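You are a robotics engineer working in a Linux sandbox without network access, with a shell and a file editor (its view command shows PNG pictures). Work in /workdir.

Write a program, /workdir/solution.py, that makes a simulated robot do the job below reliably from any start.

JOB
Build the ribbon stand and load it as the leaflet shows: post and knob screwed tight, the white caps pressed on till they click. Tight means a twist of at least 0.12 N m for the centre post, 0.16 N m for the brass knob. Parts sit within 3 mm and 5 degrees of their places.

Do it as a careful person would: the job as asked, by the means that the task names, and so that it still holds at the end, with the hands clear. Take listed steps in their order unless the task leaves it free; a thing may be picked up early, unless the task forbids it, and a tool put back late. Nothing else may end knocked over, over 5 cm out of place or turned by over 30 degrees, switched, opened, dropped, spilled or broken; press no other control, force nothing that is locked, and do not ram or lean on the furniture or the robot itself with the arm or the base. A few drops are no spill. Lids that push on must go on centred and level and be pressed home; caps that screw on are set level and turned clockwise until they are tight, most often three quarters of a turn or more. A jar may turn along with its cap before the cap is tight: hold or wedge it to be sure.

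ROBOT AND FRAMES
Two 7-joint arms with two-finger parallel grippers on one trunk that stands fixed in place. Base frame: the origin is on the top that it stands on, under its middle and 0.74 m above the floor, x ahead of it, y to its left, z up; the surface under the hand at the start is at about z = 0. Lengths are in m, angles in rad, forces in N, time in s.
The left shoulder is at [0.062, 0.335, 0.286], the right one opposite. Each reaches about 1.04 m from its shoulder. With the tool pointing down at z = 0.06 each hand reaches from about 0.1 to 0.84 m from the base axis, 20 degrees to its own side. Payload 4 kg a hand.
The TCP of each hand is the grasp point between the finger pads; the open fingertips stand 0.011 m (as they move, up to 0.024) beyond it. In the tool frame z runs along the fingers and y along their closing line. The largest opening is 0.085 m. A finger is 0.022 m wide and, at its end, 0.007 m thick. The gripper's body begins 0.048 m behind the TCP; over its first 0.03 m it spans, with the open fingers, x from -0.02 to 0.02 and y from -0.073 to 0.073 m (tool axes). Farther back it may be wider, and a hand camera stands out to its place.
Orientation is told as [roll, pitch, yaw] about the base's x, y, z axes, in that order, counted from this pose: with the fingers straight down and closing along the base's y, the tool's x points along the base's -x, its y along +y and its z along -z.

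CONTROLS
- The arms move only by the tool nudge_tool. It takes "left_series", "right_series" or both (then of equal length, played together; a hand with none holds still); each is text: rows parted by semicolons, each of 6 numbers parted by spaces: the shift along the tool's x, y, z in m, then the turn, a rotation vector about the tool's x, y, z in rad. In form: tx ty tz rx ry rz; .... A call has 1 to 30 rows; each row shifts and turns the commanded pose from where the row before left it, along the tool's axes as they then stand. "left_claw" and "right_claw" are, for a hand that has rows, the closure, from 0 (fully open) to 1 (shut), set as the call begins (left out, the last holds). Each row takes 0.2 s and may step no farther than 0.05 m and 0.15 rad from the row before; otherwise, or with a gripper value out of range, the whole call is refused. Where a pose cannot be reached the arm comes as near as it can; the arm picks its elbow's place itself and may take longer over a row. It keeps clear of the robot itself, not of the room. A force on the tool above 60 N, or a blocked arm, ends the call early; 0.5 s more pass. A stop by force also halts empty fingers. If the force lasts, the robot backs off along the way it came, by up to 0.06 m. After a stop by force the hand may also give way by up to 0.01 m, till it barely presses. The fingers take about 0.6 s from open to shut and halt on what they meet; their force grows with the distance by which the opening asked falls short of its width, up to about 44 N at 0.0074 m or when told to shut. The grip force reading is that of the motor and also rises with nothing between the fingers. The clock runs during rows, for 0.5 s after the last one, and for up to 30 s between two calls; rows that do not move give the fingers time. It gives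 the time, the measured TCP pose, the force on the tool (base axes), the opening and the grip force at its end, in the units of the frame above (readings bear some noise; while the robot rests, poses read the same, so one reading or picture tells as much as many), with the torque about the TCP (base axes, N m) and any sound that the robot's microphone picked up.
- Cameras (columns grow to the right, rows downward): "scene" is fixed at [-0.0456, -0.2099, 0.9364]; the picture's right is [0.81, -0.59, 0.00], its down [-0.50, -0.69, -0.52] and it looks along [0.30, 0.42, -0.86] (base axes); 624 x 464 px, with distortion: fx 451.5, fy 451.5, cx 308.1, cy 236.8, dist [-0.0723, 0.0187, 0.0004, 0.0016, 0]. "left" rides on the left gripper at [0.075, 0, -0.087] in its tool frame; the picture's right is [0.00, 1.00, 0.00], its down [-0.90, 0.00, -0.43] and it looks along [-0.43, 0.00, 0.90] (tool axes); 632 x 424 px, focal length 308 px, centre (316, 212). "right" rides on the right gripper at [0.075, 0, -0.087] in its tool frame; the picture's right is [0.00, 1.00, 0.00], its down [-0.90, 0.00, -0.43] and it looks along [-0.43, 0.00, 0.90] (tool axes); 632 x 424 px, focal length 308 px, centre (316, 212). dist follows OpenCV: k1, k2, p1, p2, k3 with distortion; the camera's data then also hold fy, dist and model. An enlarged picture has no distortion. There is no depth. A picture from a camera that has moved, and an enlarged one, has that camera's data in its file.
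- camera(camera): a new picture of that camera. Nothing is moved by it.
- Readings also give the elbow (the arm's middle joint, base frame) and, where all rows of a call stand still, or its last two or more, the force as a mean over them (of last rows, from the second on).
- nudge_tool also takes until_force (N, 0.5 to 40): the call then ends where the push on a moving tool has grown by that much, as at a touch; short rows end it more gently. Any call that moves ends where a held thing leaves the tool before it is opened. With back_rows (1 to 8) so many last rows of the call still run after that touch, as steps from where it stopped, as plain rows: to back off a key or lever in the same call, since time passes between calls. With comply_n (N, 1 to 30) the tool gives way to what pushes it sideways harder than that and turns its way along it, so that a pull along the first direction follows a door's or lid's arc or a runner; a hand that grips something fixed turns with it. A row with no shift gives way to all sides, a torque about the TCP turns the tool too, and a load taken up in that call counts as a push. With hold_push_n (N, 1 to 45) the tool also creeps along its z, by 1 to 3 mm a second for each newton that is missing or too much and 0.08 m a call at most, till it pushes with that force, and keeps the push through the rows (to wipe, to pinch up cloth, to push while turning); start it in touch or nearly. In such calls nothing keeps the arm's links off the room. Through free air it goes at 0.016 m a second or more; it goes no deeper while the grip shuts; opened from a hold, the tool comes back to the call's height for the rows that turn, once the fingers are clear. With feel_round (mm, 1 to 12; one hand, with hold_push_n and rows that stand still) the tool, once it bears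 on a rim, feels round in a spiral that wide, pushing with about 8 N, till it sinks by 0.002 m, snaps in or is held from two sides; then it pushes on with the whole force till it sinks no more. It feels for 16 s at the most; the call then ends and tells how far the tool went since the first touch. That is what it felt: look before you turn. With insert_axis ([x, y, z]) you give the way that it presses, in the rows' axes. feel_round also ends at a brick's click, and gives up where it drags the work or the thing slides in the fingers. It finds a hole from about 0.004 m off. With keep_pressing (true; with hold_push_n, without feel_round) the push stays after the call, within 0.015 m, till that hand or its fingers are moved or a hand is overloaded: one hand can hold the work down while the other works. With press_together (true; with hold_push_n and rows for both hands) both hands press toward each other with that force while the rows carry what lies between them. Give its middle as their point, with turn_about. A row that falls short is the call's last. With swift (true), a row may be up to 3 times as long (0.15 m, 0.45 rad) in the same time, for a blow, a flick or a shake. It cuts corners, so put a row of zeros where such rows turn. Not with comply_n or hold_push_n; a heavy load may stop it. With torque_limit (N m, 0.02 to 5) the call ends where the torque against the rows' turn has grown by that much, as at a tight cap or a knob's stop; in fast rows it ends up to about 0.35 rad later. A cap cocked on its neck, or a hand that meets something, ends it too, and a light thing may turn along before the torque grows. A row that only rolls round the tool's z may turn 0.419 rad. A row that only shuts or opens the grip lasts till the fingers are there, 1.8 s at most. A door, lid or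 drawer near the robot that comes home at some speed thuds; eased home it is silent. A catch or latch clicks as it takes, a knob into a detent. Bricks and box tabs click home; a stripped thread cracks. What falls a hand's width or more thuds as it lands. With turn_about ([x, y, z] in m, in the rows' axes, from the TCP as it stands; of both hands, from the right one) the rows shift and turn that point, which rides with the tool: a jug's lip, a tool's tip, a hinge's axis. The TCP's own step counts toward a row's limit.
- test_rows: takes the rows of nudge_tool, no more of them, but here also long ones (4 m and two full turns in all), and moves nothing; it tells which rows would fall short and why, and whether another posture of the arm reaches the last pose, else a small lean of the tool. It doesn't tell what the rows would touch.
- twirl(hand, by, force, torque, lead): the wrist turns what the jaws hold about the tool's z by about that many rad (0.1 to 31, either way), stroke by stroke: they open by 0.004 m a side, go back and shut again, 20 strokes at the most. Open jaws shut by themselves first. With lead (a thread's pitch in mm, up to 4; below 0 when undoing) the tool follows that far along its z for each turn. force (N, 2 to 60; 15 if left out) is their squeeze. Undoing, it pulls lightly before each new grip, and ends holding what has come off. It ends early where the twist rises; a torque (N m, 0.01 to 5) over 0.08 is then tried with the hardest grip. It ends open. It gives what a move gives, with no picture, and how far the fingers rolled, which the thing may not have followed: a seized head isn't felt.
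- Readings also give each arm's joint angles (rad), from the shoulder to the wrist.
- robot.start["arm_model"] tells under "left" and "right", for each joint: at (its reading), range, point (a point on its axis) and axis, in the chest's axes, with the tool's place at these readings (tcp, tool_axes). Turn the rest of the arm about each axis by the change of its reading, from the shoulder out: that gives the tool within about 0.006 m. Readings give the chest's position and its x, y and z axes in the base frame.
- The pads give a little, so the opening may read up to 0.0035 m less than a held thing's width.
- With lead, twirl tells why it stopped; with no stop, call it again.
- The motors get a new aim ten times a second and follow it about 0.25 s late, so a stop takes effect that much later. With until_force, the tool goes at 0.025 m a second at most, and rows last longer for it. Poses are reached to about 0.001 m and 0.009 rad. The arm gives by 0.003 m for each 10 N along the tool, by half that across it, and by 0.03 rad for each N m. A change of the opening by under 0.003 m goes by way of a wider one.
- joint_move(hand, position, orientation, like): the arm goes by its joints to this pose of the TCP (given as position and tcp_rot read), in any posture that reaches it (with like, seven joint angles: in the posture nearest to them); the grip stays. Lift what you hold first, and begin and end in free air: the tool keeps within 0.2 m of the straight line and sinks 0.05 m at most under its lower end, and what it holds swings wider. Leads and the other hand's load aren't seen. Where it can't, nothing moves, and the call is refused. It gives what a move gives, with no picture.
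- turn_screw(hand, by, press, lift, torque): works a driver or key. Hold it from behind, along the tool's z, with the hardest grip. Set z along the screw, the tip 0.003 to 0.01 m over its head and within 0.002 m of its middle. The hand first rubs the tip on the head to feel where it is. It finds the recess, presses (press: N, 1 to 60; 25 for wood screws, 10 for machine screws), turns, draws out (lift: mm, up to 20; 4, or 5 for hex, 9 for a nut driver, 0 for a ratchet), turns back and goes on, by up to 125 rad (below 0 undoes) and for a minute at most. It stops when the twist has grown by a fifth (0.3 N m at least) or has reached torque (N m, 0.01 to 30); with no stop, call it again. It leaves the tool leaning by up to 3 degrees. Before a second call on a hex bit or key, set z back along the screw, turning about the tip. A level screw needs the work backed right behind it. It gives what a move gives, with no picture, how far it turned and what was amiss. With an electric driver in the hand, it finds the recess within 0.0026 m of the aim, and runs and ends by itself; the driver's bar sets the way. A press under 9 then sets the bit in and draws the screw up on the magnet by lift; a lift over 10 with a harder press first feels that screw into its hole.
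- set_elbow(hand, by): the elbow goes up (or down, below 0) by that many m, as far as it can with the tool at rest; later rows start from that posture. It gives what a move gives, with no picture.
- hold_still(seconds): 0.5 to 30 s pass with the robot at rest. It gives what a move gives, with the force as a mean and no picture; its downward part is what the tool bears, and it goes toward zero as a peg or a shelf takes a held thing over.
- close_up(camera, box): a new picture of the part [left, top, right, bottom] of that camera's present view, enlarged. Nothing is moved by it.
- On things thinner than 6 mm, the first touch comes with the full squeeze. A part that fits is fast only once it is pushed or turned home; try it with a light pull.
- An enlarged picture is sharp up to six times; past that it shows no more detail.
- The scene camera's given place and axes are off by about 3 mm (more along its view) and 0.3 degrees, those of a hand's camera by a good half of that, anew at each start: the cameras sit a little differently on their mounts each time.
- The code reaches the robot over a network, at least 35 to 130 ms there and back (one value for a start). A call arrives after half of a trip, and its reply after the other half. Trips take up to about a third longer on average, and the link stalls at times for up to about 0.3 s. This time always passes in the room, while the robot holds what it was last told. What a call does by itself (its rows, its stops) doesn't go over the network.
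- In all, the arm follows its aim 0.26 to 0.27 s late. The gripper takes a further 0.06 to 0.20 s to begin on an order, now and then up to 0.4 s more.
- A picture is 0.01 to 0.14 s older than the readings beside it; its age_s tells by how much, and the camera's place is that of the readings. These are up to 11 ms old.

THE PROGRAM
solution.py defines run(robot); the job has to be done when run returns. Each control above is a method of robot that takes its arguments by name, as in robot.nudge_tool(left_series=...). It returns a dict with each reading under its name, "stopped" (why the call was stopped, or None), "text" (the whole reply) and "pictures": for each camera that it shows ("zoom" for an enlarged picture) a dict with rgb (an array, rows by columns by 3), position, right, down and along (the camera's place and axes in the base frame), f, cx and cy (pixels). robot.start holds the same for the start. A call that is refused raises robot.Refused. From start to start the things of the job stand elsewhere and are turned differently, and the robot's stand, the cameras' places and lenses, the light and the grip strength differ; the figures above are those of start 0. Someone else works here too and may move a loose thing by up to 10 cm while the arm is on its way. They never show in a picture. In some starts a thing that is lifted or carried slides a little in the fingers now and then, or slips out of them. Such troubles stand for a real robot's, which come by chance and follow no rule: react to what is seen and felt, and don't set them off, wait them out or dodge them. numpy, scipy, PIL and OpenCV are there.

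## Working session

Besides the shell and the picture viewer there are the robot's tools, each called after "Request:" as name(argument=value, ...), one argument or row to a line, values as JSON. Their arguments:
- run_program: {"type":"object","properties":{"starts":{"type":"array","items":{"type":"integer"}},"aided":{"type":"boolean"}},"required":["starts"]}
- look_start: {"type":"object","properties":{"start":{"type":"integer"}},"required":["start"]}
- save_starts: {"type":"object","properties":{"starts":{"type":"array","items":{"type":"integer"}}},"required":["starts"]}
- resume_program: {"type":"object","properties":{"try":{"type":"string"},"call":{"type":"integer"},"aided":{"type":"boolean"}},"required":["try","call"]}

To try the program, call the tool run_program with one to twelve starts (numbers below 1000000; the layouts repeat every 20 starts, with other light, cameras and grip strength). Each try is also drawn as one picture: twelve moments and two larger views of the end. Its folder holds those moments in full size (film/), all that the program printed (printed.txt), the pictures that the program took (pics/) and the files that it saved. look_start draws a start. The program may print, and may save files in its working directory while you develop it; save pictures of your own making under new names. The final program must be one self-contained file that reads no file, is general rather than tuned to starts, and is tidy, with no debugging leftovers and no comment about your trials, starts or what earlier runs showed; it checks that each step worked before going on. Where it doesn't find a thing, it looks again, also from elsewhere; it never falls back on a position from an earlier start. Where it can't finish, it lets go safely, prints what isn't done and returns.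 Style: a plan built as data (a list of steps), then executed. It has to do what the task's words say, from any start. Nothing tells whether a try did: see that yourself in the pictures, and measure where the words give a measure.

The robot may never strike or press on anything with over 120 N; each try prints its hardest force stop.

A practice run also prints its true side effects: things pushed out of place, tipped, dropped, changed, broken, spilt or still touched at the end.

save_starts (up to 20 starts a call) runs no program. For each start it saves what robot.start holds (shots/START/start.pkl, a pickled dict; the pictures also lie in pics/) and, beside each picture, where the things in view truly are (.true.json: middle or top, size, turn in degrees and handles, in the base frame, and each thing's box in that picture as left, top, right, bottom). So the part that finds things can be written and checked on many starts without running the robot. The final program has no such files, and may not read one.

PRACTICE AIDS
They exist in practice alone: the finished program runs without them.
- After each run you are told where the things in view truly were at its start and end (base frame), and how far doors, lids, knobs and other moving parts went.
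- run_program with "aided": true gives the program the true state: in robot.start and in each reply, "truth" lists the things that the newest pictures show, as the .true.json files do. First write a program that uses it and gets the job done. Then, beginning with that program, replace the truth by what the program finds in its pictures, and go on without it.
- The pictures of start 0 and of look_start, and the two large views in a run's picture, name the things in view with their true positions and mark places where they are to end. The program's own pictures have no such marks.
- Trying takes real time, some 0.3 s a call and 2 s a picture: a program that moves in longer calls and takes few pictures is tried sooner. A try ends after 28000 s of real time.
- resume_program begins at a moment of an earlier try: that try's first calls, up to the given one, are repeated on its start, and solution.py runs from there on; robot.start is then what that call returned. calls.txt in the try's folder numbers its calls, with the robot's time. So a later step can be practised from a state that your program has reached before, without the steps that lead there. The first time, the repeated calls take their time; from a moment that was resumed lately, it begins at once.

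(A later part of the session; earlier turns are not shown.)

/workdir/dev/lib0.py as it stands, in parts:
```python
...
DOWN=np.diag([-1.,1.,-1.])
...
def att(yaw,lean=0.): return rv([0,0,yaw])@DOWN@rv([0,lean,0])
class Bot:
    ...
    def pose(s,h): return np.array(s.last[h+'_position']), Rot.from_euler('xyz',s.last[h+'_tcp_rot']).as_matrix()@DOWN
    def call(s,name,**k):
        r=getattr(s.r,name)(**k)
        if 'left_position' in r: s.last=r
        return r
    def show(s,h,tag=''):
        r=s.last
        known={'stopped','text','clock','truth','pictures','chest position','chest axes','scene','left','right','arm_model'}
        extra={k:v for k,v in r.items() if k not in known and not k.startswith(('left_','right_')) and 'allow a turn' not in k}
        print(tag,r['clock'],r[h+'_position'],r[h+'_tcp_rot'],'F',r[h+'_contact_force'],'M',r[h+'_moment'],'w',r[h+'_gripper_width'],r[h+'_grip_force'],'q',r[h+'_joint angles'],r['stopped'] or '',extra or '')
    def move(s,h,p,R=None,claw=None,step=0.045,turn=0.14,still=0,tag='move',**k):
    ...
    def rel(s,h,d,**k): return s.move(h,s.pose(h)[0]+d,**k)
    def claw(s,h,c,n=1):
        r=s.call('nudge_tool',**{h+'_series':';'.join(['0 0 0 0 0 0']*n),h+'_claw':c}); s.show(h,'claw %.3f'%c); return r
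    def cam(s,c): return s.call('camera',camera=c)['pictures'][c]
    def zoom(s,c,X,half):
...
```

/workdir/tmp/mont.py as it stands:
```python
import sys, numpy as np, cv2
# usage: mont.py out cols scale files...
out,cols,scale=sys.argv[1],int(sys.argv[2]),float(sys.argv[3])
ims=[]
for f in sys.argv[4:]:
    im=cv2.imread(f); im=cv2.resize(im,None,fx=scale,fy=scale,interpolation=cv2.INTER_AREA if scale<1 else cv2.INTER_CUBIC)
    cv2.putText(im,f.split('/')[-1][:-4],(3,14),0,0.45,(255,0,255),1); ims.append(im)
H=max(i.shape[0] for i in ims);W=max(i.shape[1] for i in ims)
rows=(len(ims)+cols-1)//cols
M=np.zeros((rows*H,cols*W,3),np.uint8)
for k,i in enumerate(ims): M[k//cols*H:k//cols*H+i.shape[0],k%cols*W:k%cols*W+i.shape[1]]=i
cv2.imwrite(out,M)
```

View /workdir/tmp/m.png

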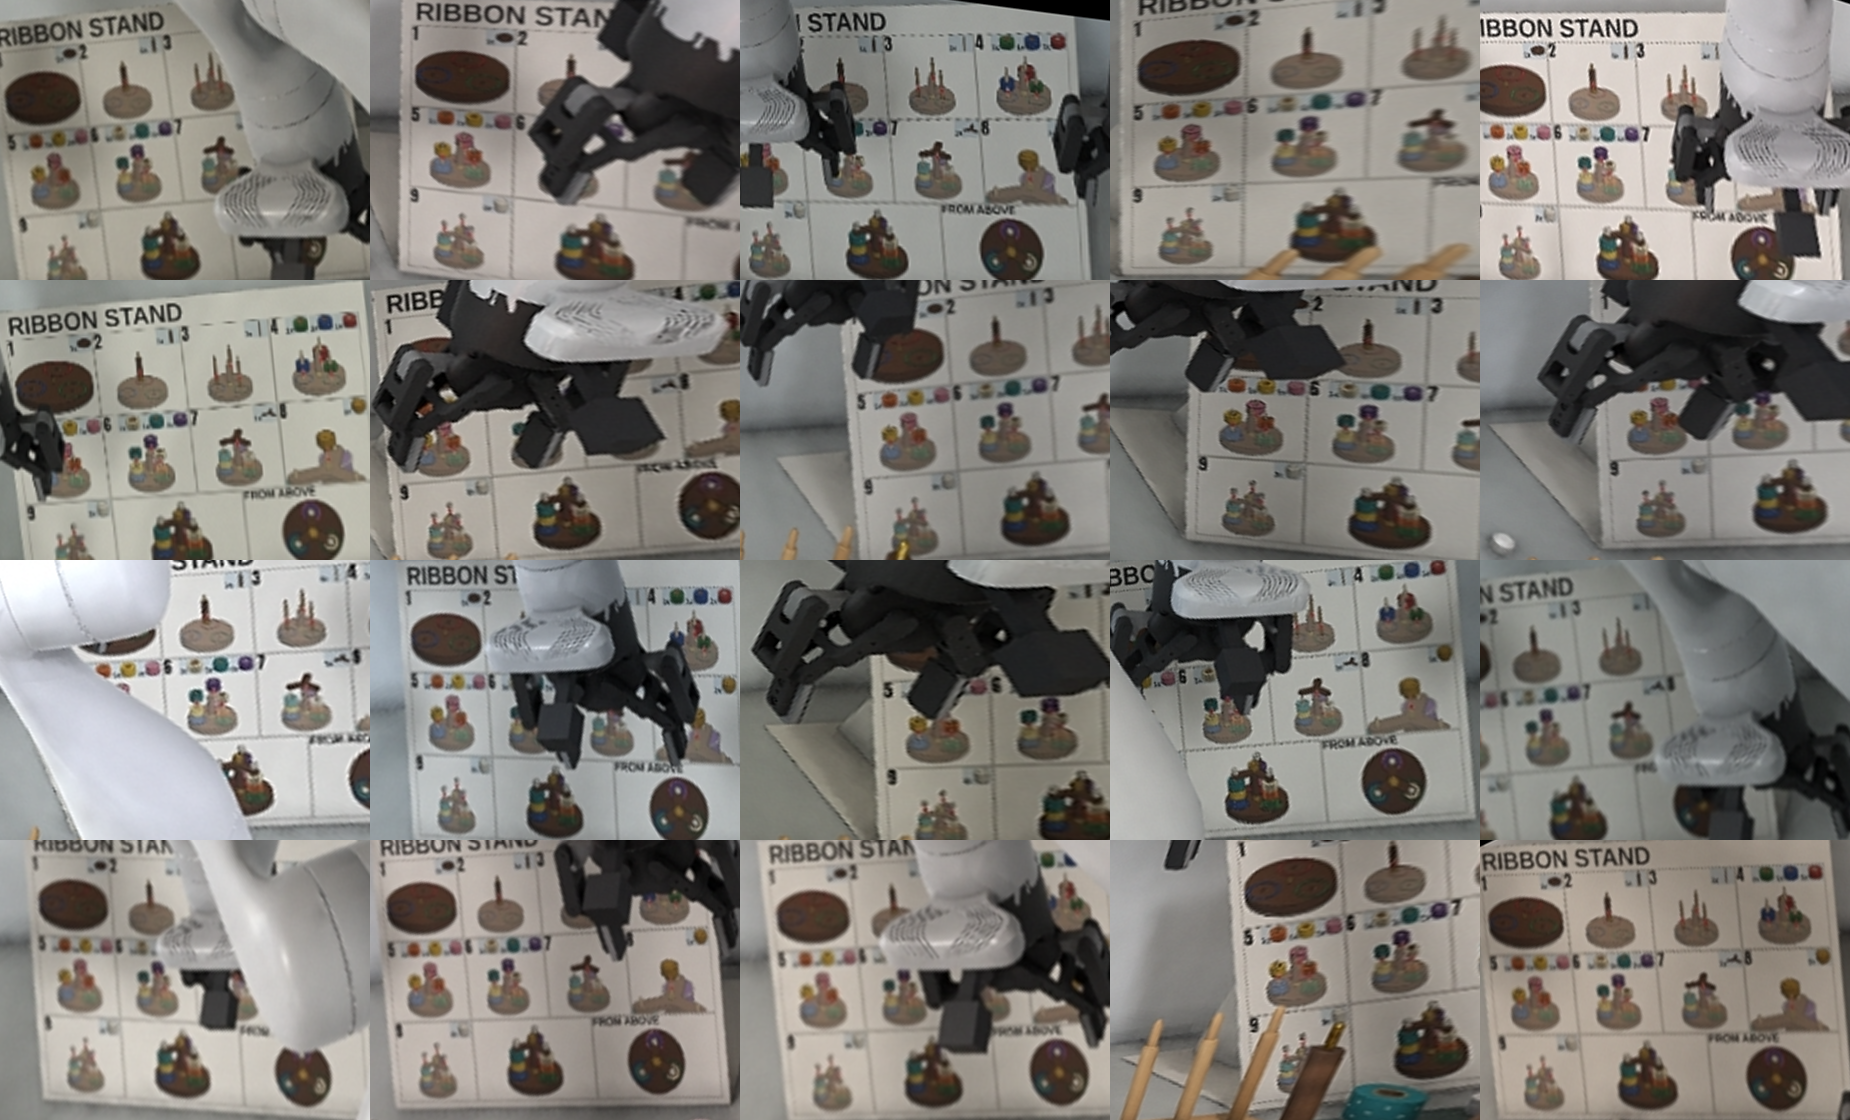

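Request:
run_program(
  starts=[9],
  aided=true,
)

```text
start 9: the program crashed; ended at 49 s after 51 calls; force stops 0; side effects: none; picture: runs/004_start9/film.png
truly, at the start (base frame, m): stand peg middle [0.42, 0.47, 0.076], turned -90.0 degrees; stand peg middle [0.42, 0.42, 0.076], turned -90.0 degrees; stand peg middle [0.42, 0.37, 0.076], turned -90.0 degrees; ribbon spool middle [0.33, -0.092, 0.02], turned -90.0 degrees; ribbon spool middle [0.443, -0.177, 0.02], turned -139.0 degrees; ribbon spool middle [0.452, 0.171, 0.02], turned -90.0 degrees; tape roll middle [0.216, -0.018, 0.02], turned -99.0 degrees; tape roll middle [0.33, -0.008, 0.02], turned -90.0 degrees; tape roll middle [0.458, -0.273, 0.013], turned -150.0 degrees; twine bobbin middle [0.35, -0.173, 0.02], turned 13.0 degrees; twine bobbin middle [0.438, -0.038, 0.02], turned -46.0 degrees; top plate middle [0.289, 0.432, 0.027], turned -80.0 degrees; centre post middle [0.42, 0.315, 0.066], turned -90.0 degrees; peg cap middle [0.177, 0.066, 0.01], turned 87.0 degrees; peg cap middle [0.529, 0.39, 0.01], turned -54.0 degrees; peg cap middle [0.108, 0.243, 0.01], turned 168.0 degrees
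truly, at the end (base frame, m): stand peg middle [0.42, 0.47, 0.076], turned -90.0 degrees; stand peg middle [0.42, 0.42, 0.076], turned -90.0 degrees; stand peg middle [0.42, 0.37, 0.076], turned -90.0 degrees; ribbon spool middle [0.33, -0.092, 0.02], turned -90.0 degrees; ribbon spool middle [0.443, -0.177, 0.02], turned -139.0 degrees; ribbon spool middle [0.452, 0.171, 0.02], turned -90.0 degrees; tape roll middle [0.216, -0.018, 0.02], turned -99.0 degrees; tape roll middle [0.33, -0.008, 0.02], turned -90.0 degrees; tape roll middle [0.458, -0.273, 0.013], turned -150.0 degrees; twine bobbin middle [0.35, -0.173, 0.02], turned 13.0 degrees; twine bobbin middle [0.438, -0.038, 0.02], turned -46.0 degrees; top plate middle [0.289, 0.432, 0.027], turned -80.0 degrees; centre post middle [0.42, 0.315, 0.066], turned -90.0 degrees; peg cap middle [0.177, 0.066, 0.01], turned 87.0 degrees; peg cap middle [0.529, 0.39, 0.01], turned -54.0 degrees; peg cap middle [0.108, 0.243, 0.01], turned 168.0 degrees
1 -0.6  0. ] [ 5.  0. -3.] 31.6 [0.3011, 0.1494, 0.17] [-0.005, 0.0, 3.14] F [-0.3, 0.1, 0.7] M [0.02, -0.02, 0.0] w 0.0853 0.0 q [0.419, 0.199, -0.26, 2.154, 0.077, 0.801, -0.726]  
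move err [-0.3  0.4  0.6] [-1.  1.  4.] 33.7 [0.3052, 0.1642, 0.1706] [0.002, 0.0, 2.387] F [-0.1, 0.6, 0.0] M [-0.04, -0.02, 0.02] w 0.0853 0.1 q [0.264, 0.194, -0.375, 2.166, 0.096, 0.798, 0.056]  
{"left joints allow a turn about the tool's z of": [4.538, -3.316]}
move err [-0.2  0.1 -0.6] [-1.  1.  3.] 34.6 [0.3053, 0.1639, 0.1694] [0.002, 0.0, 2.386] F [-0.1, -0.4, 0.0] M [-0.02, 0.01, -0.02] w 0.0853 0.1 q [0.264, 0.197, -0.375, 2.168, 0.098, 0.792, 0.054]  
move err [-0.3  0.4  0.2] [-1.  1. -6.] 35.5 [0.3052, 0.1642, 0.1702] [0.002, 0.0, 2.377] F [-0.1, -0.1, -0.5] M [0.04, -0.01, 0.0] w 0.0853 0.1 q [0.262, 0.194, -0.377, 2.166, 0.096, 0.796, 0.065]  
move err [ 0.2 -0.4 -0.5] [-2. -0. -1.] 37.6 [0.3202, 0.1696, 0.1695] [0.0, 0.002, 1.572] F [0.0, 0.6, 0.4] M [-0.02, -0.01, -0.01] w 0.0853 0.1 q [0.115, 0.232, -0.511, 2.138, 0.155, 0.805, 0.846]  
{"left joints allow a turn about the tool's z of": [3.491, -4.189]}
move err [-0.1 -0.5  0.4] [-0.  1.  2.] 38.5 [0.3199, 0.1695, 0.1704] [0.001, 0.0, 1.575] F [-0.4, 0.3, 0.4] M [0.02, 0.0, -0.02] w 0.0853 0.1 q [0.115, 0.23, -0.511, 2.136, 0.154, 0.808, 0.845]  
move err [-0.3  0.7  0.3] [-0.  1.  2.] 39.3 [0.3197, 0.1707, 0.1703] [0.001, 0.0, 1.575] F [0.3, 1.5, -0.1] M [0.01, 0.0, 0.02] w 0.0853 0.1 q [0.112, 0.229, -0.511, 2.14, 0.154, 0.808, 0.848]  
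41.767229318618774
move err [ 0.7 -0.2 -0.9] [ 0. -3.  0.] 42.8 [0.3207, 0.1498, 0.2491] [0.0, 0.003, -3.14] F [0.6, 0.1, 0.4] M [0.01, 0.02, 0.01] w 0.0853 0.0 q [0.311, 0.103, -0.319, 1.957, 0.038, 1.086, -0.648]  
move err [-1.6 -1.3 -0.6] [-4. -4. -2.] 45.0 [0.2184, 0.4307, 0.1994] [0.004, 0.004, -3.142] F [-0.8, 0.7, 0.7] M [0.0, 0.01, 0.02] w 0.0853 0.1 q [-0.155, -0.168, 0.363, 2.388, 0.07, 0.909, 0.469]  
move err [0.7 1.  0.2] [5. 4. 2.] 47.9 [0.4807, 0.391, 0.2002] [-0.005, -0.004, -3.138] F [0.2, 0.4, 0.3] M [0.02, -0.01, -0.01] w 0.0853 0.0 q [0.01, 0.387, 0.209, 1.745, -0.084, 1.021, 0.227]  
Traceback (most recent call last):
  File "solution.py", line 59, in run
    b.scene=robot.start['scene']
            ~~~~~~~~~~~^^^^^^^^^
KeyError: 'scene'
```

```bash
cd /workdir; head -32 runs/004_start9/printed.txt | cut -c1-230; ls runs/004_start9/pics/*.png | xargs -n1 basename | tr '\n' ' '; cd runs/004_start9/pics; python3 /workdir/tmp/mont.py /workdir/tmp/m.png 3 1 007*.png 008*.png 012*.png 01[3-8]*.png
```

```text
 0.0 [0.44, 0.4303, 0.2714] [0.0, 0.0, 0.0] F [-0.6, -0.1, 0.1] M [-0.02, -0.01, -0.02] w 0.0853 0.2 q [0.182, 0.255, 0.565, 1.716, -0.145, 1.213, -2.721]  
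claw 0.100 0.8 [0.4397, 0.4306, 0.2713] [0.0, 0.0, 0.0] F [-0.9, 0.3, -0.3] M [-0.02, 0.01, 0.03] w 0.0762 0.1 q [0.182, 0.255, 0.565, 1.717, -0.145, 1.213, -2.721]  
claw 0.200 1.9 [0.4397, 0.4306, 0.2713] [0.0, 0.0, 0.0] F [-0.2, -0.5, 0.4] M [0.0, 0.0, 0.0] w 0.0686 0.2 q [0.182, 0.255, 0.565, 1.717, -0.145, 1.213, -2.719]  
claw 0.300 2.9 [0.4397, 0.4306, 0.2712] [0.0, 0.0, 0.0] F [0.6, 0.1, -0.3] M [-0.02, -0.01, 0.0] w 0.0595 0.1 q [0.182, 0.255, 0.565, 1.717, -0.145, 1.213, -2.719]  
claw 0.400 4.0 [0.4397, 0.4306, 0.2712] [0.0, 0.002, 0.0] F [1.1, -0.6, -0.2] M [0.01, -0.01, 0.04] w 0.0512 0.0 q [0.182, 0.255, 0.565, 1.717, -0.145, 1.211, -2.719]  
claw 0.500 5.1 [0.4397, 0.4306, 0.2711] [0.0, 0.002, 0.0] F [-0.4, 0.2, -0.7] M [-0.01, 0.03, 0.0] w 0.0419 0.1 q [0.182, 0.255, 0.565, 1.717, -0.145, 1.211, -2.719]  
claw 0.600 6.2 [0.4396, 0.4306, 0.2711] [0.0, 0.002, 0.0] F [0.0, 0.2, 0.6] M [-0.01, 0.03, 0.0] w 0.034 0.0 q [0.182, 0.255, 0.565, 1.717, -0.145, 1.211, -2.719]  
claw 0.700 7.3 [0.4396, 0.4306, 0.271] [0.0, 0.002, 0.0] F [-0.5, -0.4, 1.3] M [0.02, -0.01, -0.01] w 0.0252 0.0 q [0.182, 0.257, 0.565, 1.717, -0.145, 1.211, -2.719]  
claw 0.800 8.3 [0.4396, 0.4306, 0.271] [0.0, 0.002, 0.0] F [-0.7, -0.2, -0.4] M [-0.02, -0.01, -0.02] w 0.0172 0.1 q [0.182, 0.257, 0.565, 1.717, -0.145, 1.211, -2.719]  
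claw 0.900 9.4 [0.4396, 0.4307, 0.2709] [0.0, 0.002, 0.0] F [-0.7, 0.1, 0.6] M [-0.01, 0.0, -0.02] w 0.0084 0.2 q [0.182, 0.257, 0.565, 1.717, -0.145, 1.211, -2.719]  
claw 1.000 10.5 [0.4395, 0.4309, 0.2719] [0.0, 0.002, 0.0] F [-0.2, -0.5, -0.1] M [0.03, 0.01, 0.02] w 0.0001 15.9 q [0.182, 0.255, 0.567, 1.716, -0.145, 1.215, -2.721]  
claw 0.000 12.1 [0.4394, 0.4309, 0.2717] [0.0, 0.002, 0.0] F [-0.9, -0.5, -1.2] M [-0.01, 0.02, 0.01] w 0.0853 0.0 q [0.182, 0.255, 0.567, 1.716, -0.145, 1.215, -2.721]  
move err [-1.1  0.1 -0.6] [ 2. -0. -2.] 14.3 [0.3489, -0.2999, 0.2994] [0.002, 0.0, -0.002] F [0.6, 0.6, 0.3] M [0.0, 0.0, 0.0] w 0.0851 0.2 q [0.25, -0.024, 0.15, 1.911, 0.002, 1.255, 3.039]  
move err [ 1.1 -1.  -1.1] [ 3. -4. -3.] 17.4 [0.335, 0.1347, 0.1689] [0.005, 0.0, -0.803] F [-0.2, 0.2, 0.4] M [-0.04, 0.03, 0.03] w 0.0853 0.0 q [0.752, 0.255, 0.164, 2.068, -0.049, 0.822, -2.901]  
{"left joints allow a turn about the tool's z of": [6.283, -0.175]}
move err [-0.3  0.5  0.9] [-6.  1. -3.] 19.0 [0.3336, 0.1362, 0.1709] [-0.005, -0.004, -0.803] F [-1.2, -0.4, -0.9] M [0.01, -0.06, 0.0] w 0.0853 0.1 q [0.74, 0.246, 0.162, 2.072, -0.063, 0.824, -2.88]  
move err [-0.4 -0.2 -0.7] [2. 5. 6.] 19.9 [0.3335, 0.1355, 0.1693] [-0.002, 0.005, -0.794] F [0.1, 0.4, 0.1] M [-0.01, 0.02, 0.01] w 0.0853 0.1 q [0.749, 0.255, 0.164, 2.066, -0.058, 0.831, -2.899]  
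move err [ 0.3  0.5 -0.2] [-0. -5. -6.] 22.1 [0.3203, 0.1305, 0.1698] [0.005, 0.0, -1.576] F [0.1, -1.2, -0.1] M [0.0, 0.0, -0.03] w 0.0853 0.1 q [0.663, 0.236, 0.012, 2.093, 0.002, 0.81, -2.218]  
{"left joints allow a turn about the tool's z of": [6.283, -0.873]}
move err [-0.4  0.1  0.8] [-2.  2.  4.] 22.9 [0.3196, 0.1301, 0.1708] [-0.002, -0.002, -1.566] F [0.0, 0.4, 0.0] M [0.02, 0.0, -0.02] w 0.0853 0.0 q [0.658, 0.236, 0.012, 2.087, -0.009, 0.82, -2.218]  
move err [-0.3 -0.1 -0.6] [-2.  4.  4.] 23.8 [0.3197, 0.1299, 0.1694] [-0.004, -0.002, -1.566] F [0.7, -0.2, -0.2] M [-0.02, 0.0, 0.01] w 0.0853 0.0 q [0.658, 0.239, 0.012, 2.089, -0.009, 0.815, -2.218]  
move err [ 0.5 -0.2 -0.1] [ 8. -5. -5.] 26.0 [0.3064, 0.1356, 0.1699] [-0.002, 0.009, -2.355] F [0.3, -0.2, -0.4] M [0.04, 0.0, -0.02] w 0.0853 0.0 q [0.56, 0.215, -0.131, 2.124, 0.049, 0.806, -1.51]  
{"left joints allow a turn about the tool's z of": [5.934, -1.745]}
move err [ 0.1 -0.4  1. ] [-4. -0. -3.] 26.8 [0.306, 0.1354, 0.171] [0.003, -0.003, -2.353] F [-0.8, 0.1, 0.1] M [0.02, 0.0, -0.02] w 0.0853 0.0 q [0.548, 0.211, -0.133, 2.126, 0.031, 0.806, -1.487]  
move err [-0.   0.9 -0.2] [-4.  1.  6.] 27.7 [0.3059, 0.1367, 0.1698] [0.002, -0.003, -2.344] F [0.0, 0.4, 0.1] M [0.02, -0.02, -0.02] w 0.0853 0.0 q [0.548, 0.211, -0.129, 2.129, 0.031, 0.801, -1.494]  
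move err [-0.2 -0.7 -0.2] [ 5. -0. -6.] 29.9 [0.2998, 0.1493, 0.1698] [-0.005, 0.0, 3.137] F [0.6, -0.2, -0.2] M [0.0, 0.01, 0.0] w 0.0853 0.0 q [0.419, 0.197, -0.262, 2.155, 0.077, 0.801, -0.726]  
{"left joints allow a turn about the tool's z of": [5.236, -2.443]}
move err [-0.5  0.2 -0.4] [-3. -2.  6.] 30.7 [0.2995, 0.1502, 0.1696] [0.003, 0.002, -3.134] F [0.6, -0.4, -0.3] M [0.01, -0.01, 0.02] w 0.0853 0.0 q [0.412, 0.192, -0.26, 2.164, 0.068, 0.791, -0.723]  
move err [ 1.1 -0.6  0. ] [ 5.  0. -3.] 31.6 [0.3011, 0.1494, 0.17] [-0.005, 0.0, 3.14] F [-0.3, 0.1, 0.7] M [0.02, -0.02, 0.0] w 0.0853 0.0 q [0.419, 0.199, -0.26, 2.154, 0.077, 0.801, -0.726]  
move err [-0.3  0.4  0.6] [-1.  1.  4.] 33.7 [0.3052, 0.1642, 0.1706] [0.002, 0.0, 2.387] F [-0.1, 0.6, 0.0] M [-0.04, -0.02, 0.02] w 0.0853 0.1 q [0.264, 0.194, -0.375, 2.166, 0.096, 0.798, 0.056]  
{"left joints allow a turn about the tool's z of": [4.538, -3.316]}
move err [-0.2  0.1 -0.6] [-1.  1.  3.] 34.6 [0.3053, 0.1639, 0.1694] [0.002, 0.0, 2.386] F [-0.1, -0.4, 0.0] M [-0.02, 0.01, -0.02] w 0.0853 0.1 q [0.264, 0.197, -0.375, 2.168, 0.098, 0.792, 0.054]  
000_left.png 000_right.png 000_scene.png 019_left.png 020_zoom.png 025_left.png 026_zoom.png 030_left.png 031_zoom.png 036_left.png 037_zoom.png 042_left.png 043_zoom.png 048_left.png 049_zoom.png 053_left.png 054_zoom.png 056_left.png 057_zoom.png 058_zoom.png 059_zoom.png [ WARN:0@0.008] global loadsave.cpp:275 findDecoder imread_('007*.png'): can't open/read file: check file path/integrity
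Traceback (most recent call last):
  File "/workdir/tmp/mont.py", line 6, in <module>
    im=cv2.imread(f); im=cv2.resize(im,None,fx=scale,fy=scale,interpolation=cv2.INTER_AREA if scale<1 else cv2.INTER_CUBIC)
                         ~~~~~~~~~~^^^^^^^^^^^^^^^^^^^^^^^^^^^^^^^^^^^^^^^^^^^^^^^^^^^^^^^^^^^^^^^^^^^^^^^^^^^^^^^^^^^^^^^^
cv2.error: OpenCV(4.12.0) /io/opencv/modules/imgproc/src/resize.cpp:4208: error: (-215:Assertion failed) !ssize.empty() in function 'resize'
```

View /workdir/tmp/m.png

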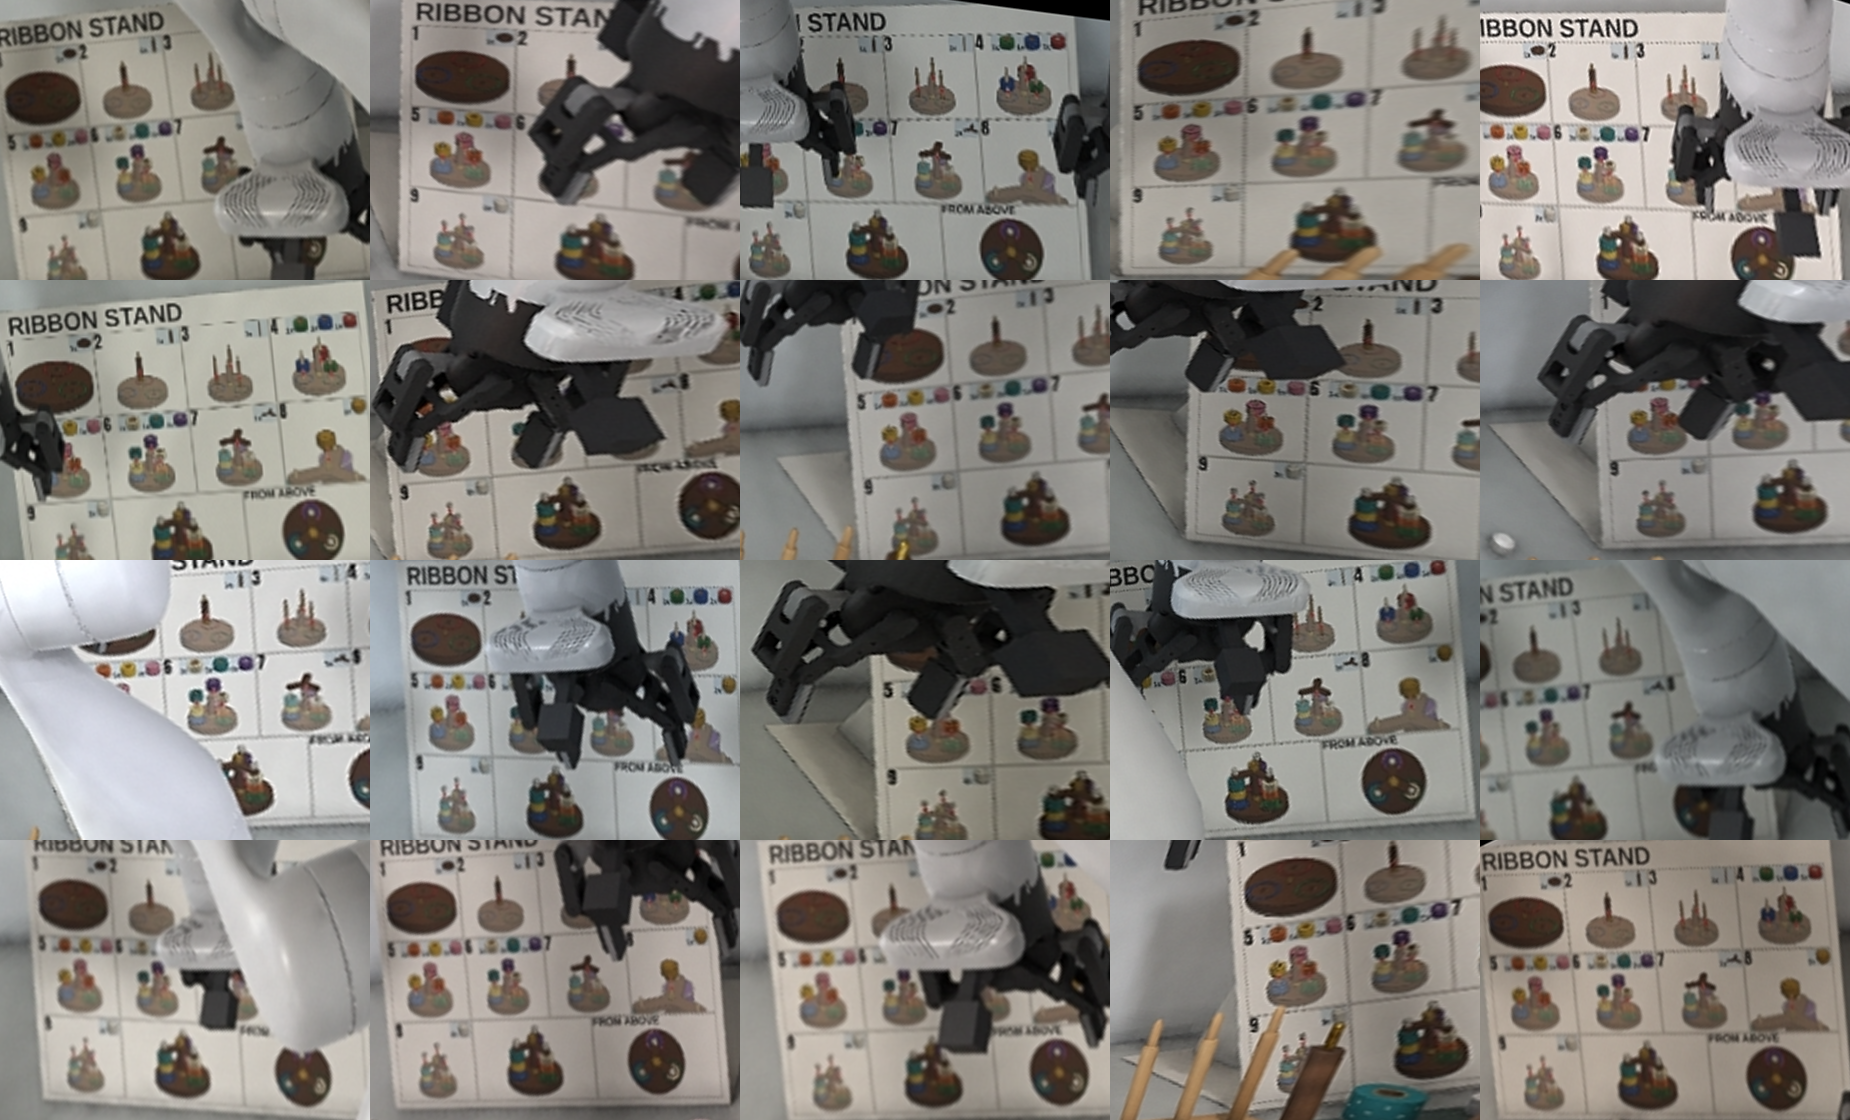

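```bash
cd /workdir/runs/004_start9/pics; python3 /workdir/tmp/mont.py /workdir/tmp/m.png 3 0.8 036*.png 037*.png 053*.png 054*.png 05[6-9]*.png 049*.png; cat 036_left.json 037_zoom.json
```

```text
{"position": [0.3764, 0.1484, 0.2568], "right": [-0.0008, -1.0, -0.006], "down": [-0.9026, -0.0018, 0.4305], "along": [-0.4305, 0.0057, -0.9026], "f": 308.1, "cx": 316.0, "cy": 212.0, "age_s": 0.035}{"position": [0.3763, 0.1484, 0.2567], "right": [-0.0007, -1.0, -0.006], "down": [-0.9025, -0.002, 0.4307], "along": [-0.4307, 0.0056, -0.9025], "f": 1949.5, "cx": 316.0, "cy": 613.9, "age_s": 0.041}
```

View /workdir/tmp/m.png

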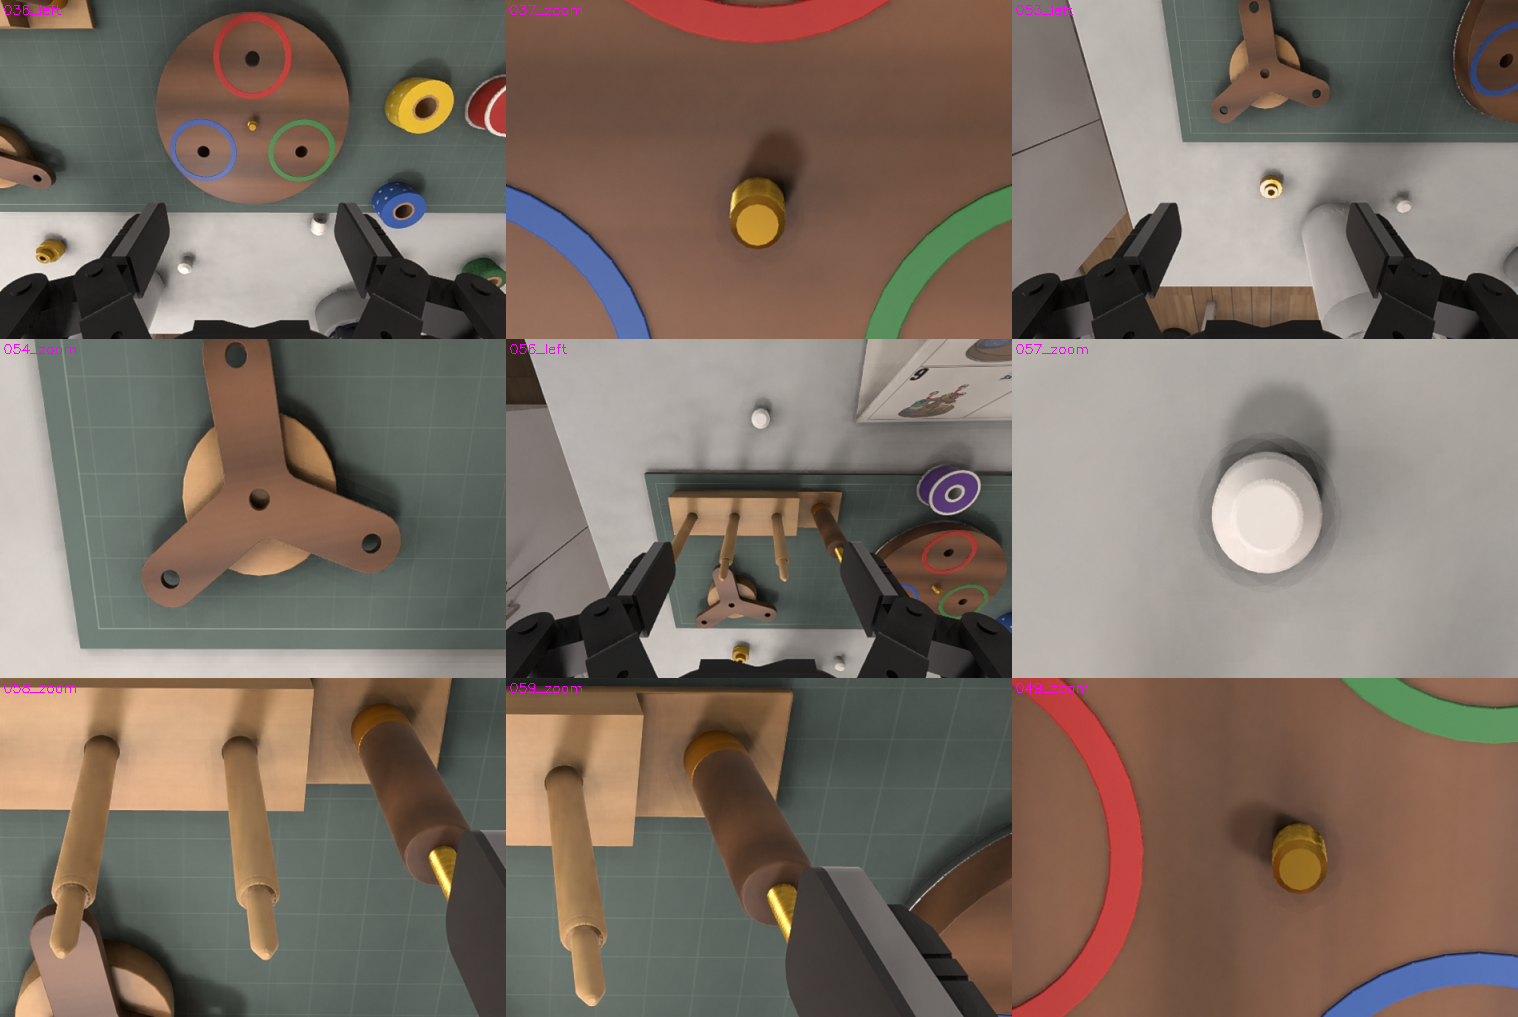

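```bash
cd /workdir; cat > dev/util.py <<'E'
import json, numpy as np, cv2, glob
def load(f):
    f=f[:-4] if f.endswith('.png') else f
    p=json.load(open(f+'.json'))
    for k in ('position','right','down','along','dist'):
        if k in p: p[k]=np.array(p[k],float)
    p['rgb']=cv2.imread(f+'.png')[...,::-1].copy(); p['file']=f; return p
def proj(p,X):
    d=np.asarray(X)-p['position']; x=d@p['right']/(d@p['along']); y=d@p['down']/(d@p['along'])
    if 'dist' in p:
        k1,k2,p1,p2,k3=p['dist']; r2=x*x+y*y; s=1+k1*r2+k2*r2*r2
        x,y=x*s+2*p1*x*y+p2*(r2+2*x*x), y*s+p1*(r2+2*y*y)+2*p2*x*y
    return np.stack([x*p['f']+p['cx'],y*p['f']+p['cy']],-1)
def plane(p,uv,z):
    uv=np.asarray(uv,float); d=p['along']+((uv[...,:1]-p['cx'])*p['right']+(uv[...,1:]-p['cy'])*p['down'])/p['f']
    return p['position']+d*((z-p['position'][2])/d[...,2:])
E
cat > tmp/ba.py <<'E'
import sys; sys.path.insert(0,'dev')
from util import *
from scipy.optimize import least_squares
from scipy.spatial.transform import Rotation as Rot
from scipy.ndimage import map_coordinates
P=[load(f'runs/004_start9/pics/0{n}_left') for n in (19,25,30,36,42,48)]
Z=[load(f'runs/004_start9/pics/0{n+1}_zoom') for n in (19,25,30,36,42,48)]
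obs=[]
a=np.linspace(0,2*np.pi,72,endpoint=False); e=np.stack([np.cos(a),np.sin(a),0*a],-1)
for i,p in enumerate(P):
    lab=cv2.cvtColor(p['rgb'].astype(np.float32)/255,cv2.COLOR_RGB2Lab)
    for k in range(3):
        c=np.array([0.32+0.058*np.cos(k*2.0944),0.15+0.058*np.sin(k*2.0944),0.033])
        r=np.linspace(0.02,0.04,81)
        uv=proj(p,c+e[:,None]*r[None,:,None])
        v=np.stack([map_coordinates(lab[...,j],[uv[...,1],uv[...,0]],order=1) for j in (1,2)],-1)
        d=np.linalg.norm(v-v[:,:5].mean(1,keepdims=True),axis=-1); w=np.clip(d-0.55*d.max(1,keepdims=True),0,None)
        obs.append((i,k,(uv*w[...,None]).sum(1)/w.sum(1)[:,None]))
def corr(p,x):
    M=np.stack([p['right'],p['down'],p['along']],1); q=dict(p); q['position']=p['position']+M@x[:3]/1000; M=M@Rot.from_rotvec(x[3:6]/1000).as_matrix()
    q['right'],q['down'],q['along']=M.T; q['cx']=p['cx']-0.5;q['cy']=p['cy']-0.5; return q
def res(x):
    out=[]
    for i,k,uv in obs:
        X=plane(corr(P[i],x),uv,x[6]/1000)[:,:2]*1000
        out.append(np.linalg.norm(X-x[8+2*k:10+2*k],axis=1)-x[7])
    return np.concatenate(out+[x[:6]*0.01])
x0=np.r_[np.zeros(6),33,30,378,150,291,200,291,100]
r=least_squares(res,x0,loss='soft_l1',f_scale=0.2); np.set_printoptions(precision=2,suppress=True); print(r.x, np.median(abs(r.fun)))
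c=r.x[8:].reshape(3,2); print(c.mean(0),np.linalg.norm(c-c.mean(0),axis=1))
for i,k,uv in obs:
    X=plane(corr(P[i],r.x),uv,r.x[6]/1000)[:,:2]*1000
    s=least_squares(lambda y:np.linalg.norm(X-y[:2],axis=1)-y[2],np.r_[c[k],30],loss='soft_l1',f_scale=0.2).x
    print(i,k,s[:2]-c[k],s[2].round(2),end=' | ' if k<2 else '\n')
E
python3 tmp/ba.py
```

```text
[ -0.14  -8.98 147.75 277.51   5.78   1.47 119.48   0.78 320.17 149.61
 320.1  149.64 320.19 149.69] 0.032407295010354165
[320.15 149.64] [0.04 0.06 0.06]
0 0 [-121.66  271.52] 297.99 | 0 1 [-0.25 -0.76] 0.03 | 0 2 [-56.84 249.2 ] 256.22
1 0 [-99.38 730.33] 737.68 | 1 1 [-0.08 -0.84] 0.08 | 1 2 [ 89.24 362.62] 374.11
2 0 [  9.58 -11.02] 15.41 | 2 1 [11.55 -8.99] 15.38 | 2 2 [12.03 -7.54] 14.97
3 0 [ 2.94 51.02] 51.27 | 3 1 [ 0.79 -0.22] 0.01 | 3 2 [-14.57  -2.28] 15.39
4 0 [   3.98 -162.23] 162.8 | 4 1 [-0.64  0.57] 0.06 | 4 2 [508.21 -46.51] 511.1
5 0 [  -2.1  -128.84] 129.66 | 5 1 [-0.01  0.84] 0.04 | 5 2 [ 387.27 -192.89] 433.03
```

```bash
cd /workdir; sed -i 's/out+\[x\[:6\]\*0.01\]/out+[x[:6]*[0.01,0.01,1000,0.01,0.01,0.01]]/; s/out.append(np.linalg.norm(X-x\[8+2\*k:10+2\*k\],axis=1)-x\[7\])/out.append((np.linalg.norm(X-x[8+2*k:10+2*k],axis=1)-x[7])*224\/(257-x[6]))/' tmp/ba.py; python3 tmp/ba.py
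```

```text
[ -2.16  -7.69   0.    -4.48  18.06 -35.73   3.    33.38 376.98 151.83
 281.82 201.56 286.05  94.71] 0.1118522622885422
[314.95 149.37] [62.08 61.82 61.83]
0 0 [7.29 0.23] 38.59 | 0 1 [-0.01  0.11] 33.3 | 0 2 [0.   0.12] 33.33
1 0 [ 7.16 -0.46] 38.29 | 1 1 [ 0.15 -0.03] 33.31 | 1 2 [ 0.07 -0.07] 33.35
2 0 [ 3.61 -0.53] 36.11 | 2 1 [-0.01 -0.03] 33.33 | 2 2 [-0.07 -0.08] 33.35
3 0 [0.23 0.09] 33.81 | 3 1 [-0.07  0.13] 33.35 | 3 2 [-0.06  0.08] 33.34
4 0 [0.28 0.12] 33.84 | 4 1 [-0.05  0.08] 33.35 | 4 2 [0.03 0.08] 33.3
5 0 [1.08 0.06] 34.41 | 5 1 [ 0.04 -0.3 ] 33.3 | 5 2 [ 0.09 -0.18] 33.25
```

```bash
cd /workdir; cat >> dev/util.py <<'E'
def ortho(p,c,half,z,res=0.0005):
    g=np.arange(-half,half,res); Y,X=np.meshgrid(c[1]-g,c[0]-g)
    uv=(proj(p,np.stack([X,Y,X*0+z],-1))-0.5).astype(np.float32)
    return cv2.remap(p['rgb'],uv[...,0],uv[...,1],cv2.INTER_LINEAR)
def tile(ims,cols,out='/workdir/tmp/m.png'):
    H=max(i.shape[0] for i in ims);W=max(i.shape[1] for i in ims)
    M=np.zeros(((len(ims)+cols-1)//cols*H,cols*W,3),np.uint8)
    for k,i in enumerate(ims): M[k//cols*H:k//cols*H+i.shape[0],k%cols*W:k%cols*W+i.shape[1]]=i
    cv2.imwrite(out,M[...,::-1])
def tri(obs):
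    A=np.zeros((3,3));b=np.zeros(3)
    for p,(u,v) in obs:
        d=p['along']+((u-p['cx'])*p['right']+(v-p['cy'])*p['down'])/p['f']; d/=np.linalg.norm(d)
        M=np.eye(3)-np.outer(d,d); A+=M; b+=M@p['position']
    return np.linalg.solve(A,b)
np.set_printoptions(precision=4,suppress=True,linewidth=160)
E
cat > tmp/a.py <<'E'
import sys; sys.path.insert(0,'dev')
from util import *
P=[load(f'runs/004_start9/pics/0{n}_left') for n in (19,25,30,36,42,48)]
p=P[3]
for z in (0.027,0.033,0.04): print(plane(p,np.array([[252,58],[203,151.5],[301,151.5],[252.5,124]])/0.8,z))
tile([ortho(p,[0.32,0.15],0.12,0.033,0.001) for p in P],6)
E
python3 tmp/a.py
```

```text
[[0.3718 0.1504 0.027 ]
 [0.2867 0.1996 0.027 ]
 [0.2869 0.1018 0.027 ]
 [0.3147 0.1501 0.027 ]]
[[0.3719 0.1504 0.033 ]
 [0.2891 0.1983 0.033 ]
 [0.2892 0.103  0.033 ]
 [0.3164 0.1501 0.033 ]]
[[0.3721 0.1503 0.04  ]
 [0.2918 0.1967 0.04  ]
 [0.2919 0.1044 0.04  ]
 [0.3182 0.15   0.04  ]]
```

View /workdir/tmp/m.png

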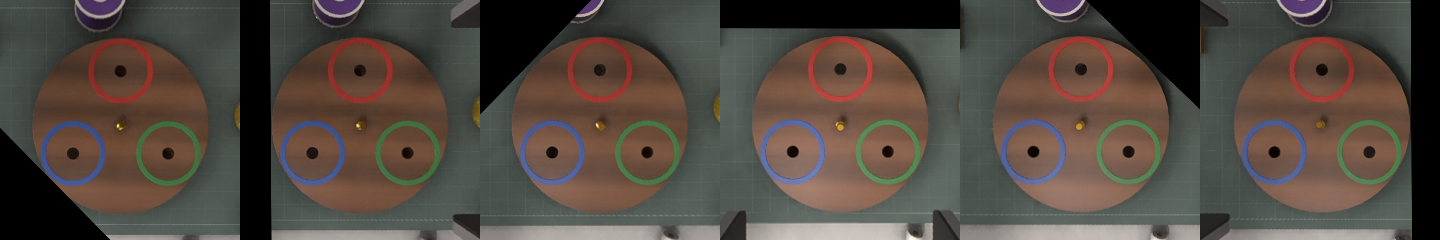

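```bash
cd /workdir; sed -i 's/0\.058/0.055/g; s/np.linspace(0.02,0.04,81)/np.linspace(0.02,0.036,81)/; s/\[x\[:6\]\*\[0.01,0.01,1000,0.01,0.01,0.01\]\]/[x[:6]*[0.01,0.01,1000,0.01,0.01,0.01],[(x[6]-33)*1000]*100]/; s/d=np.linalg.norm(v-v\[:,:5\].mean(1,keepdims=True),axis=-1)/d=(v-v[:,:5].mean(1,keepdims=True))@np.array([[1,0],[0,-1],[-1,0]][k])/' tmp/ba.py; python3 tmp/ba.py
```

```text
[ -1.62   0.4    0.    -1.5   14.78 -27.38  33.    29.73 370.47 151.13 286.4  196.32 289.31 100.88] 0.0632246130311784
[315.4  149.44] [55.1  55.12 55.13]
0 0 [ 0.14 -0.01] 29.64 | 0 1 [ 0.12 -0.01] 29.65 | 0 2 [ 0.15 -0.  ] 29.62
1 0 [ 0.15 -0.03] 29.69 | 1 1 [ 0.15 -0.05] 29.7 | 1 2 [ 0.14 -0.01] 29.68
2 0 [-0.08  0.11] 29.76 | 2 1 [-0.11  0.14] 29.74 | 2 2 [-0.1   0.14] 29.73
3 0 [0.04 0.  ] 29.78 | 3 1 [0.01 0.02] 29.76 | 3 2 [ 0.01 -0.05] 29.76
4 0 [-0.08  0.11] 29.75 | 4 1 [-0.08  0.12] 29.76 | 4 2 [-0.08  0.1 ] 29.76
5 0 [-0.08 -0.19] 29.72 | 5 1 [-0.01 -0.23] 29.72 | 5 2 [ 0.01 -0.13] 29.73
```

```bash
cd /workdir; cat >> dev/lib0.py <<'E'
    def jm(s,h,p,R,like=None):
        k={} if like is None else {'like':[float(x) for x in like]}
        r=s.call('joint_move',hand=h,position=[float(x) for x in p],orientation=[float(x) for x in Rot.from_matrix(R@DOWN).as_euler('xyz')],**k)
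        s.show(h,'jm err %s'%np.round((s.pose(h)[0]-p)*1000,1)); return r
    def raw(s,h,rows,tag='raw',**k):
        if 'claw' in k: k[h+'_claw']=k.pop('claw')
        r=s.call('nudge_tool',**{h+'_series':';'.join(' '.join('%.5f'%x for x in r) for r in rows)},**k); s.show(h,tag); return r
def cl(w): return float(np.clip(1-w/0.085,0,1))
E
sed -i "s/'q',r\[h+'_joint angles'\],/(r[h+'_joint angles'] if tag.startswith('jm') else ''),/" dev/lib0.py
cat > dev/t1.py <<'E'
def run(robot):
    b=Bot(robot); h='left'; t=time.time(); b.scene=robot.start['pictures']['scene']
    b.jm('right',[0.35,-0.3,0.3],att(np.pi),[0,0.3,0,1.7,0,1.2,0])
    R=att(-np.pi/2)
    b.jm(h,[0.315,0.15,0.25],R,[0.6,0.3,0,1.7,0,1.2,-2.2])
    b.zoom('scene',[0.42,0.315,0.07],0.055);b.zoom('scene',[0.42,0.47,0.08],0.055);b.zoom('scene',[0.16,0.43,0.01],0.04);b.zoom('scene',[0.315,0.15,0.33],0.12)
    for i in range(3): b.raw(h,[[0]*6],'zero')
    for d in (0.0003,0.0003,0.0003,0.0003,-0.0003,-0.0003,-0.0003,-0.0003,0.001,0.001,-0.001,-0.001): b.raw(h,[[d,0,0,0,0,0]],'x %s'%d)
    for d in (0.003,0.003,-0.003,-0.003): b.raw(h,[[0,0,0,d,0,0]],'rx %s'%d)
    for i in range(4): b.raw(h,[[0,0,0.005,0,0,0]],'z')
    print(b.call('test_rows',left_series='0 0 0.1 0 0 0;0 0.8 0 0 0 0'))
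    b.move(h,[0.42,0.315,0.17],R,claw=cl(0.05))
    b.move(h,[0.42,0.315,0.088],R,step=0.02)
    b.claw(h,1); b.cam(h)
    b.rel(h,[0,0,0.1],step=0.02)
    b.move(h,[0.3152,0.1497,0.15],R); b.cam(h)
    b.zoom('scene',[0.315,0.15,0.09],0.07)
    b.move(h,[0.3152,0.1497,0.125],R,step=0.01)
    b.move(h,[0.3152,0.1497,0.105],R,step=0.001,until_force=4); print(b.last['text'])
    b.zoom('scene',[0.315,0.15,0.07],0.06)
E
cat dev/lib0.py dev/t1.py > solution.py
```

```text
(no output)
```

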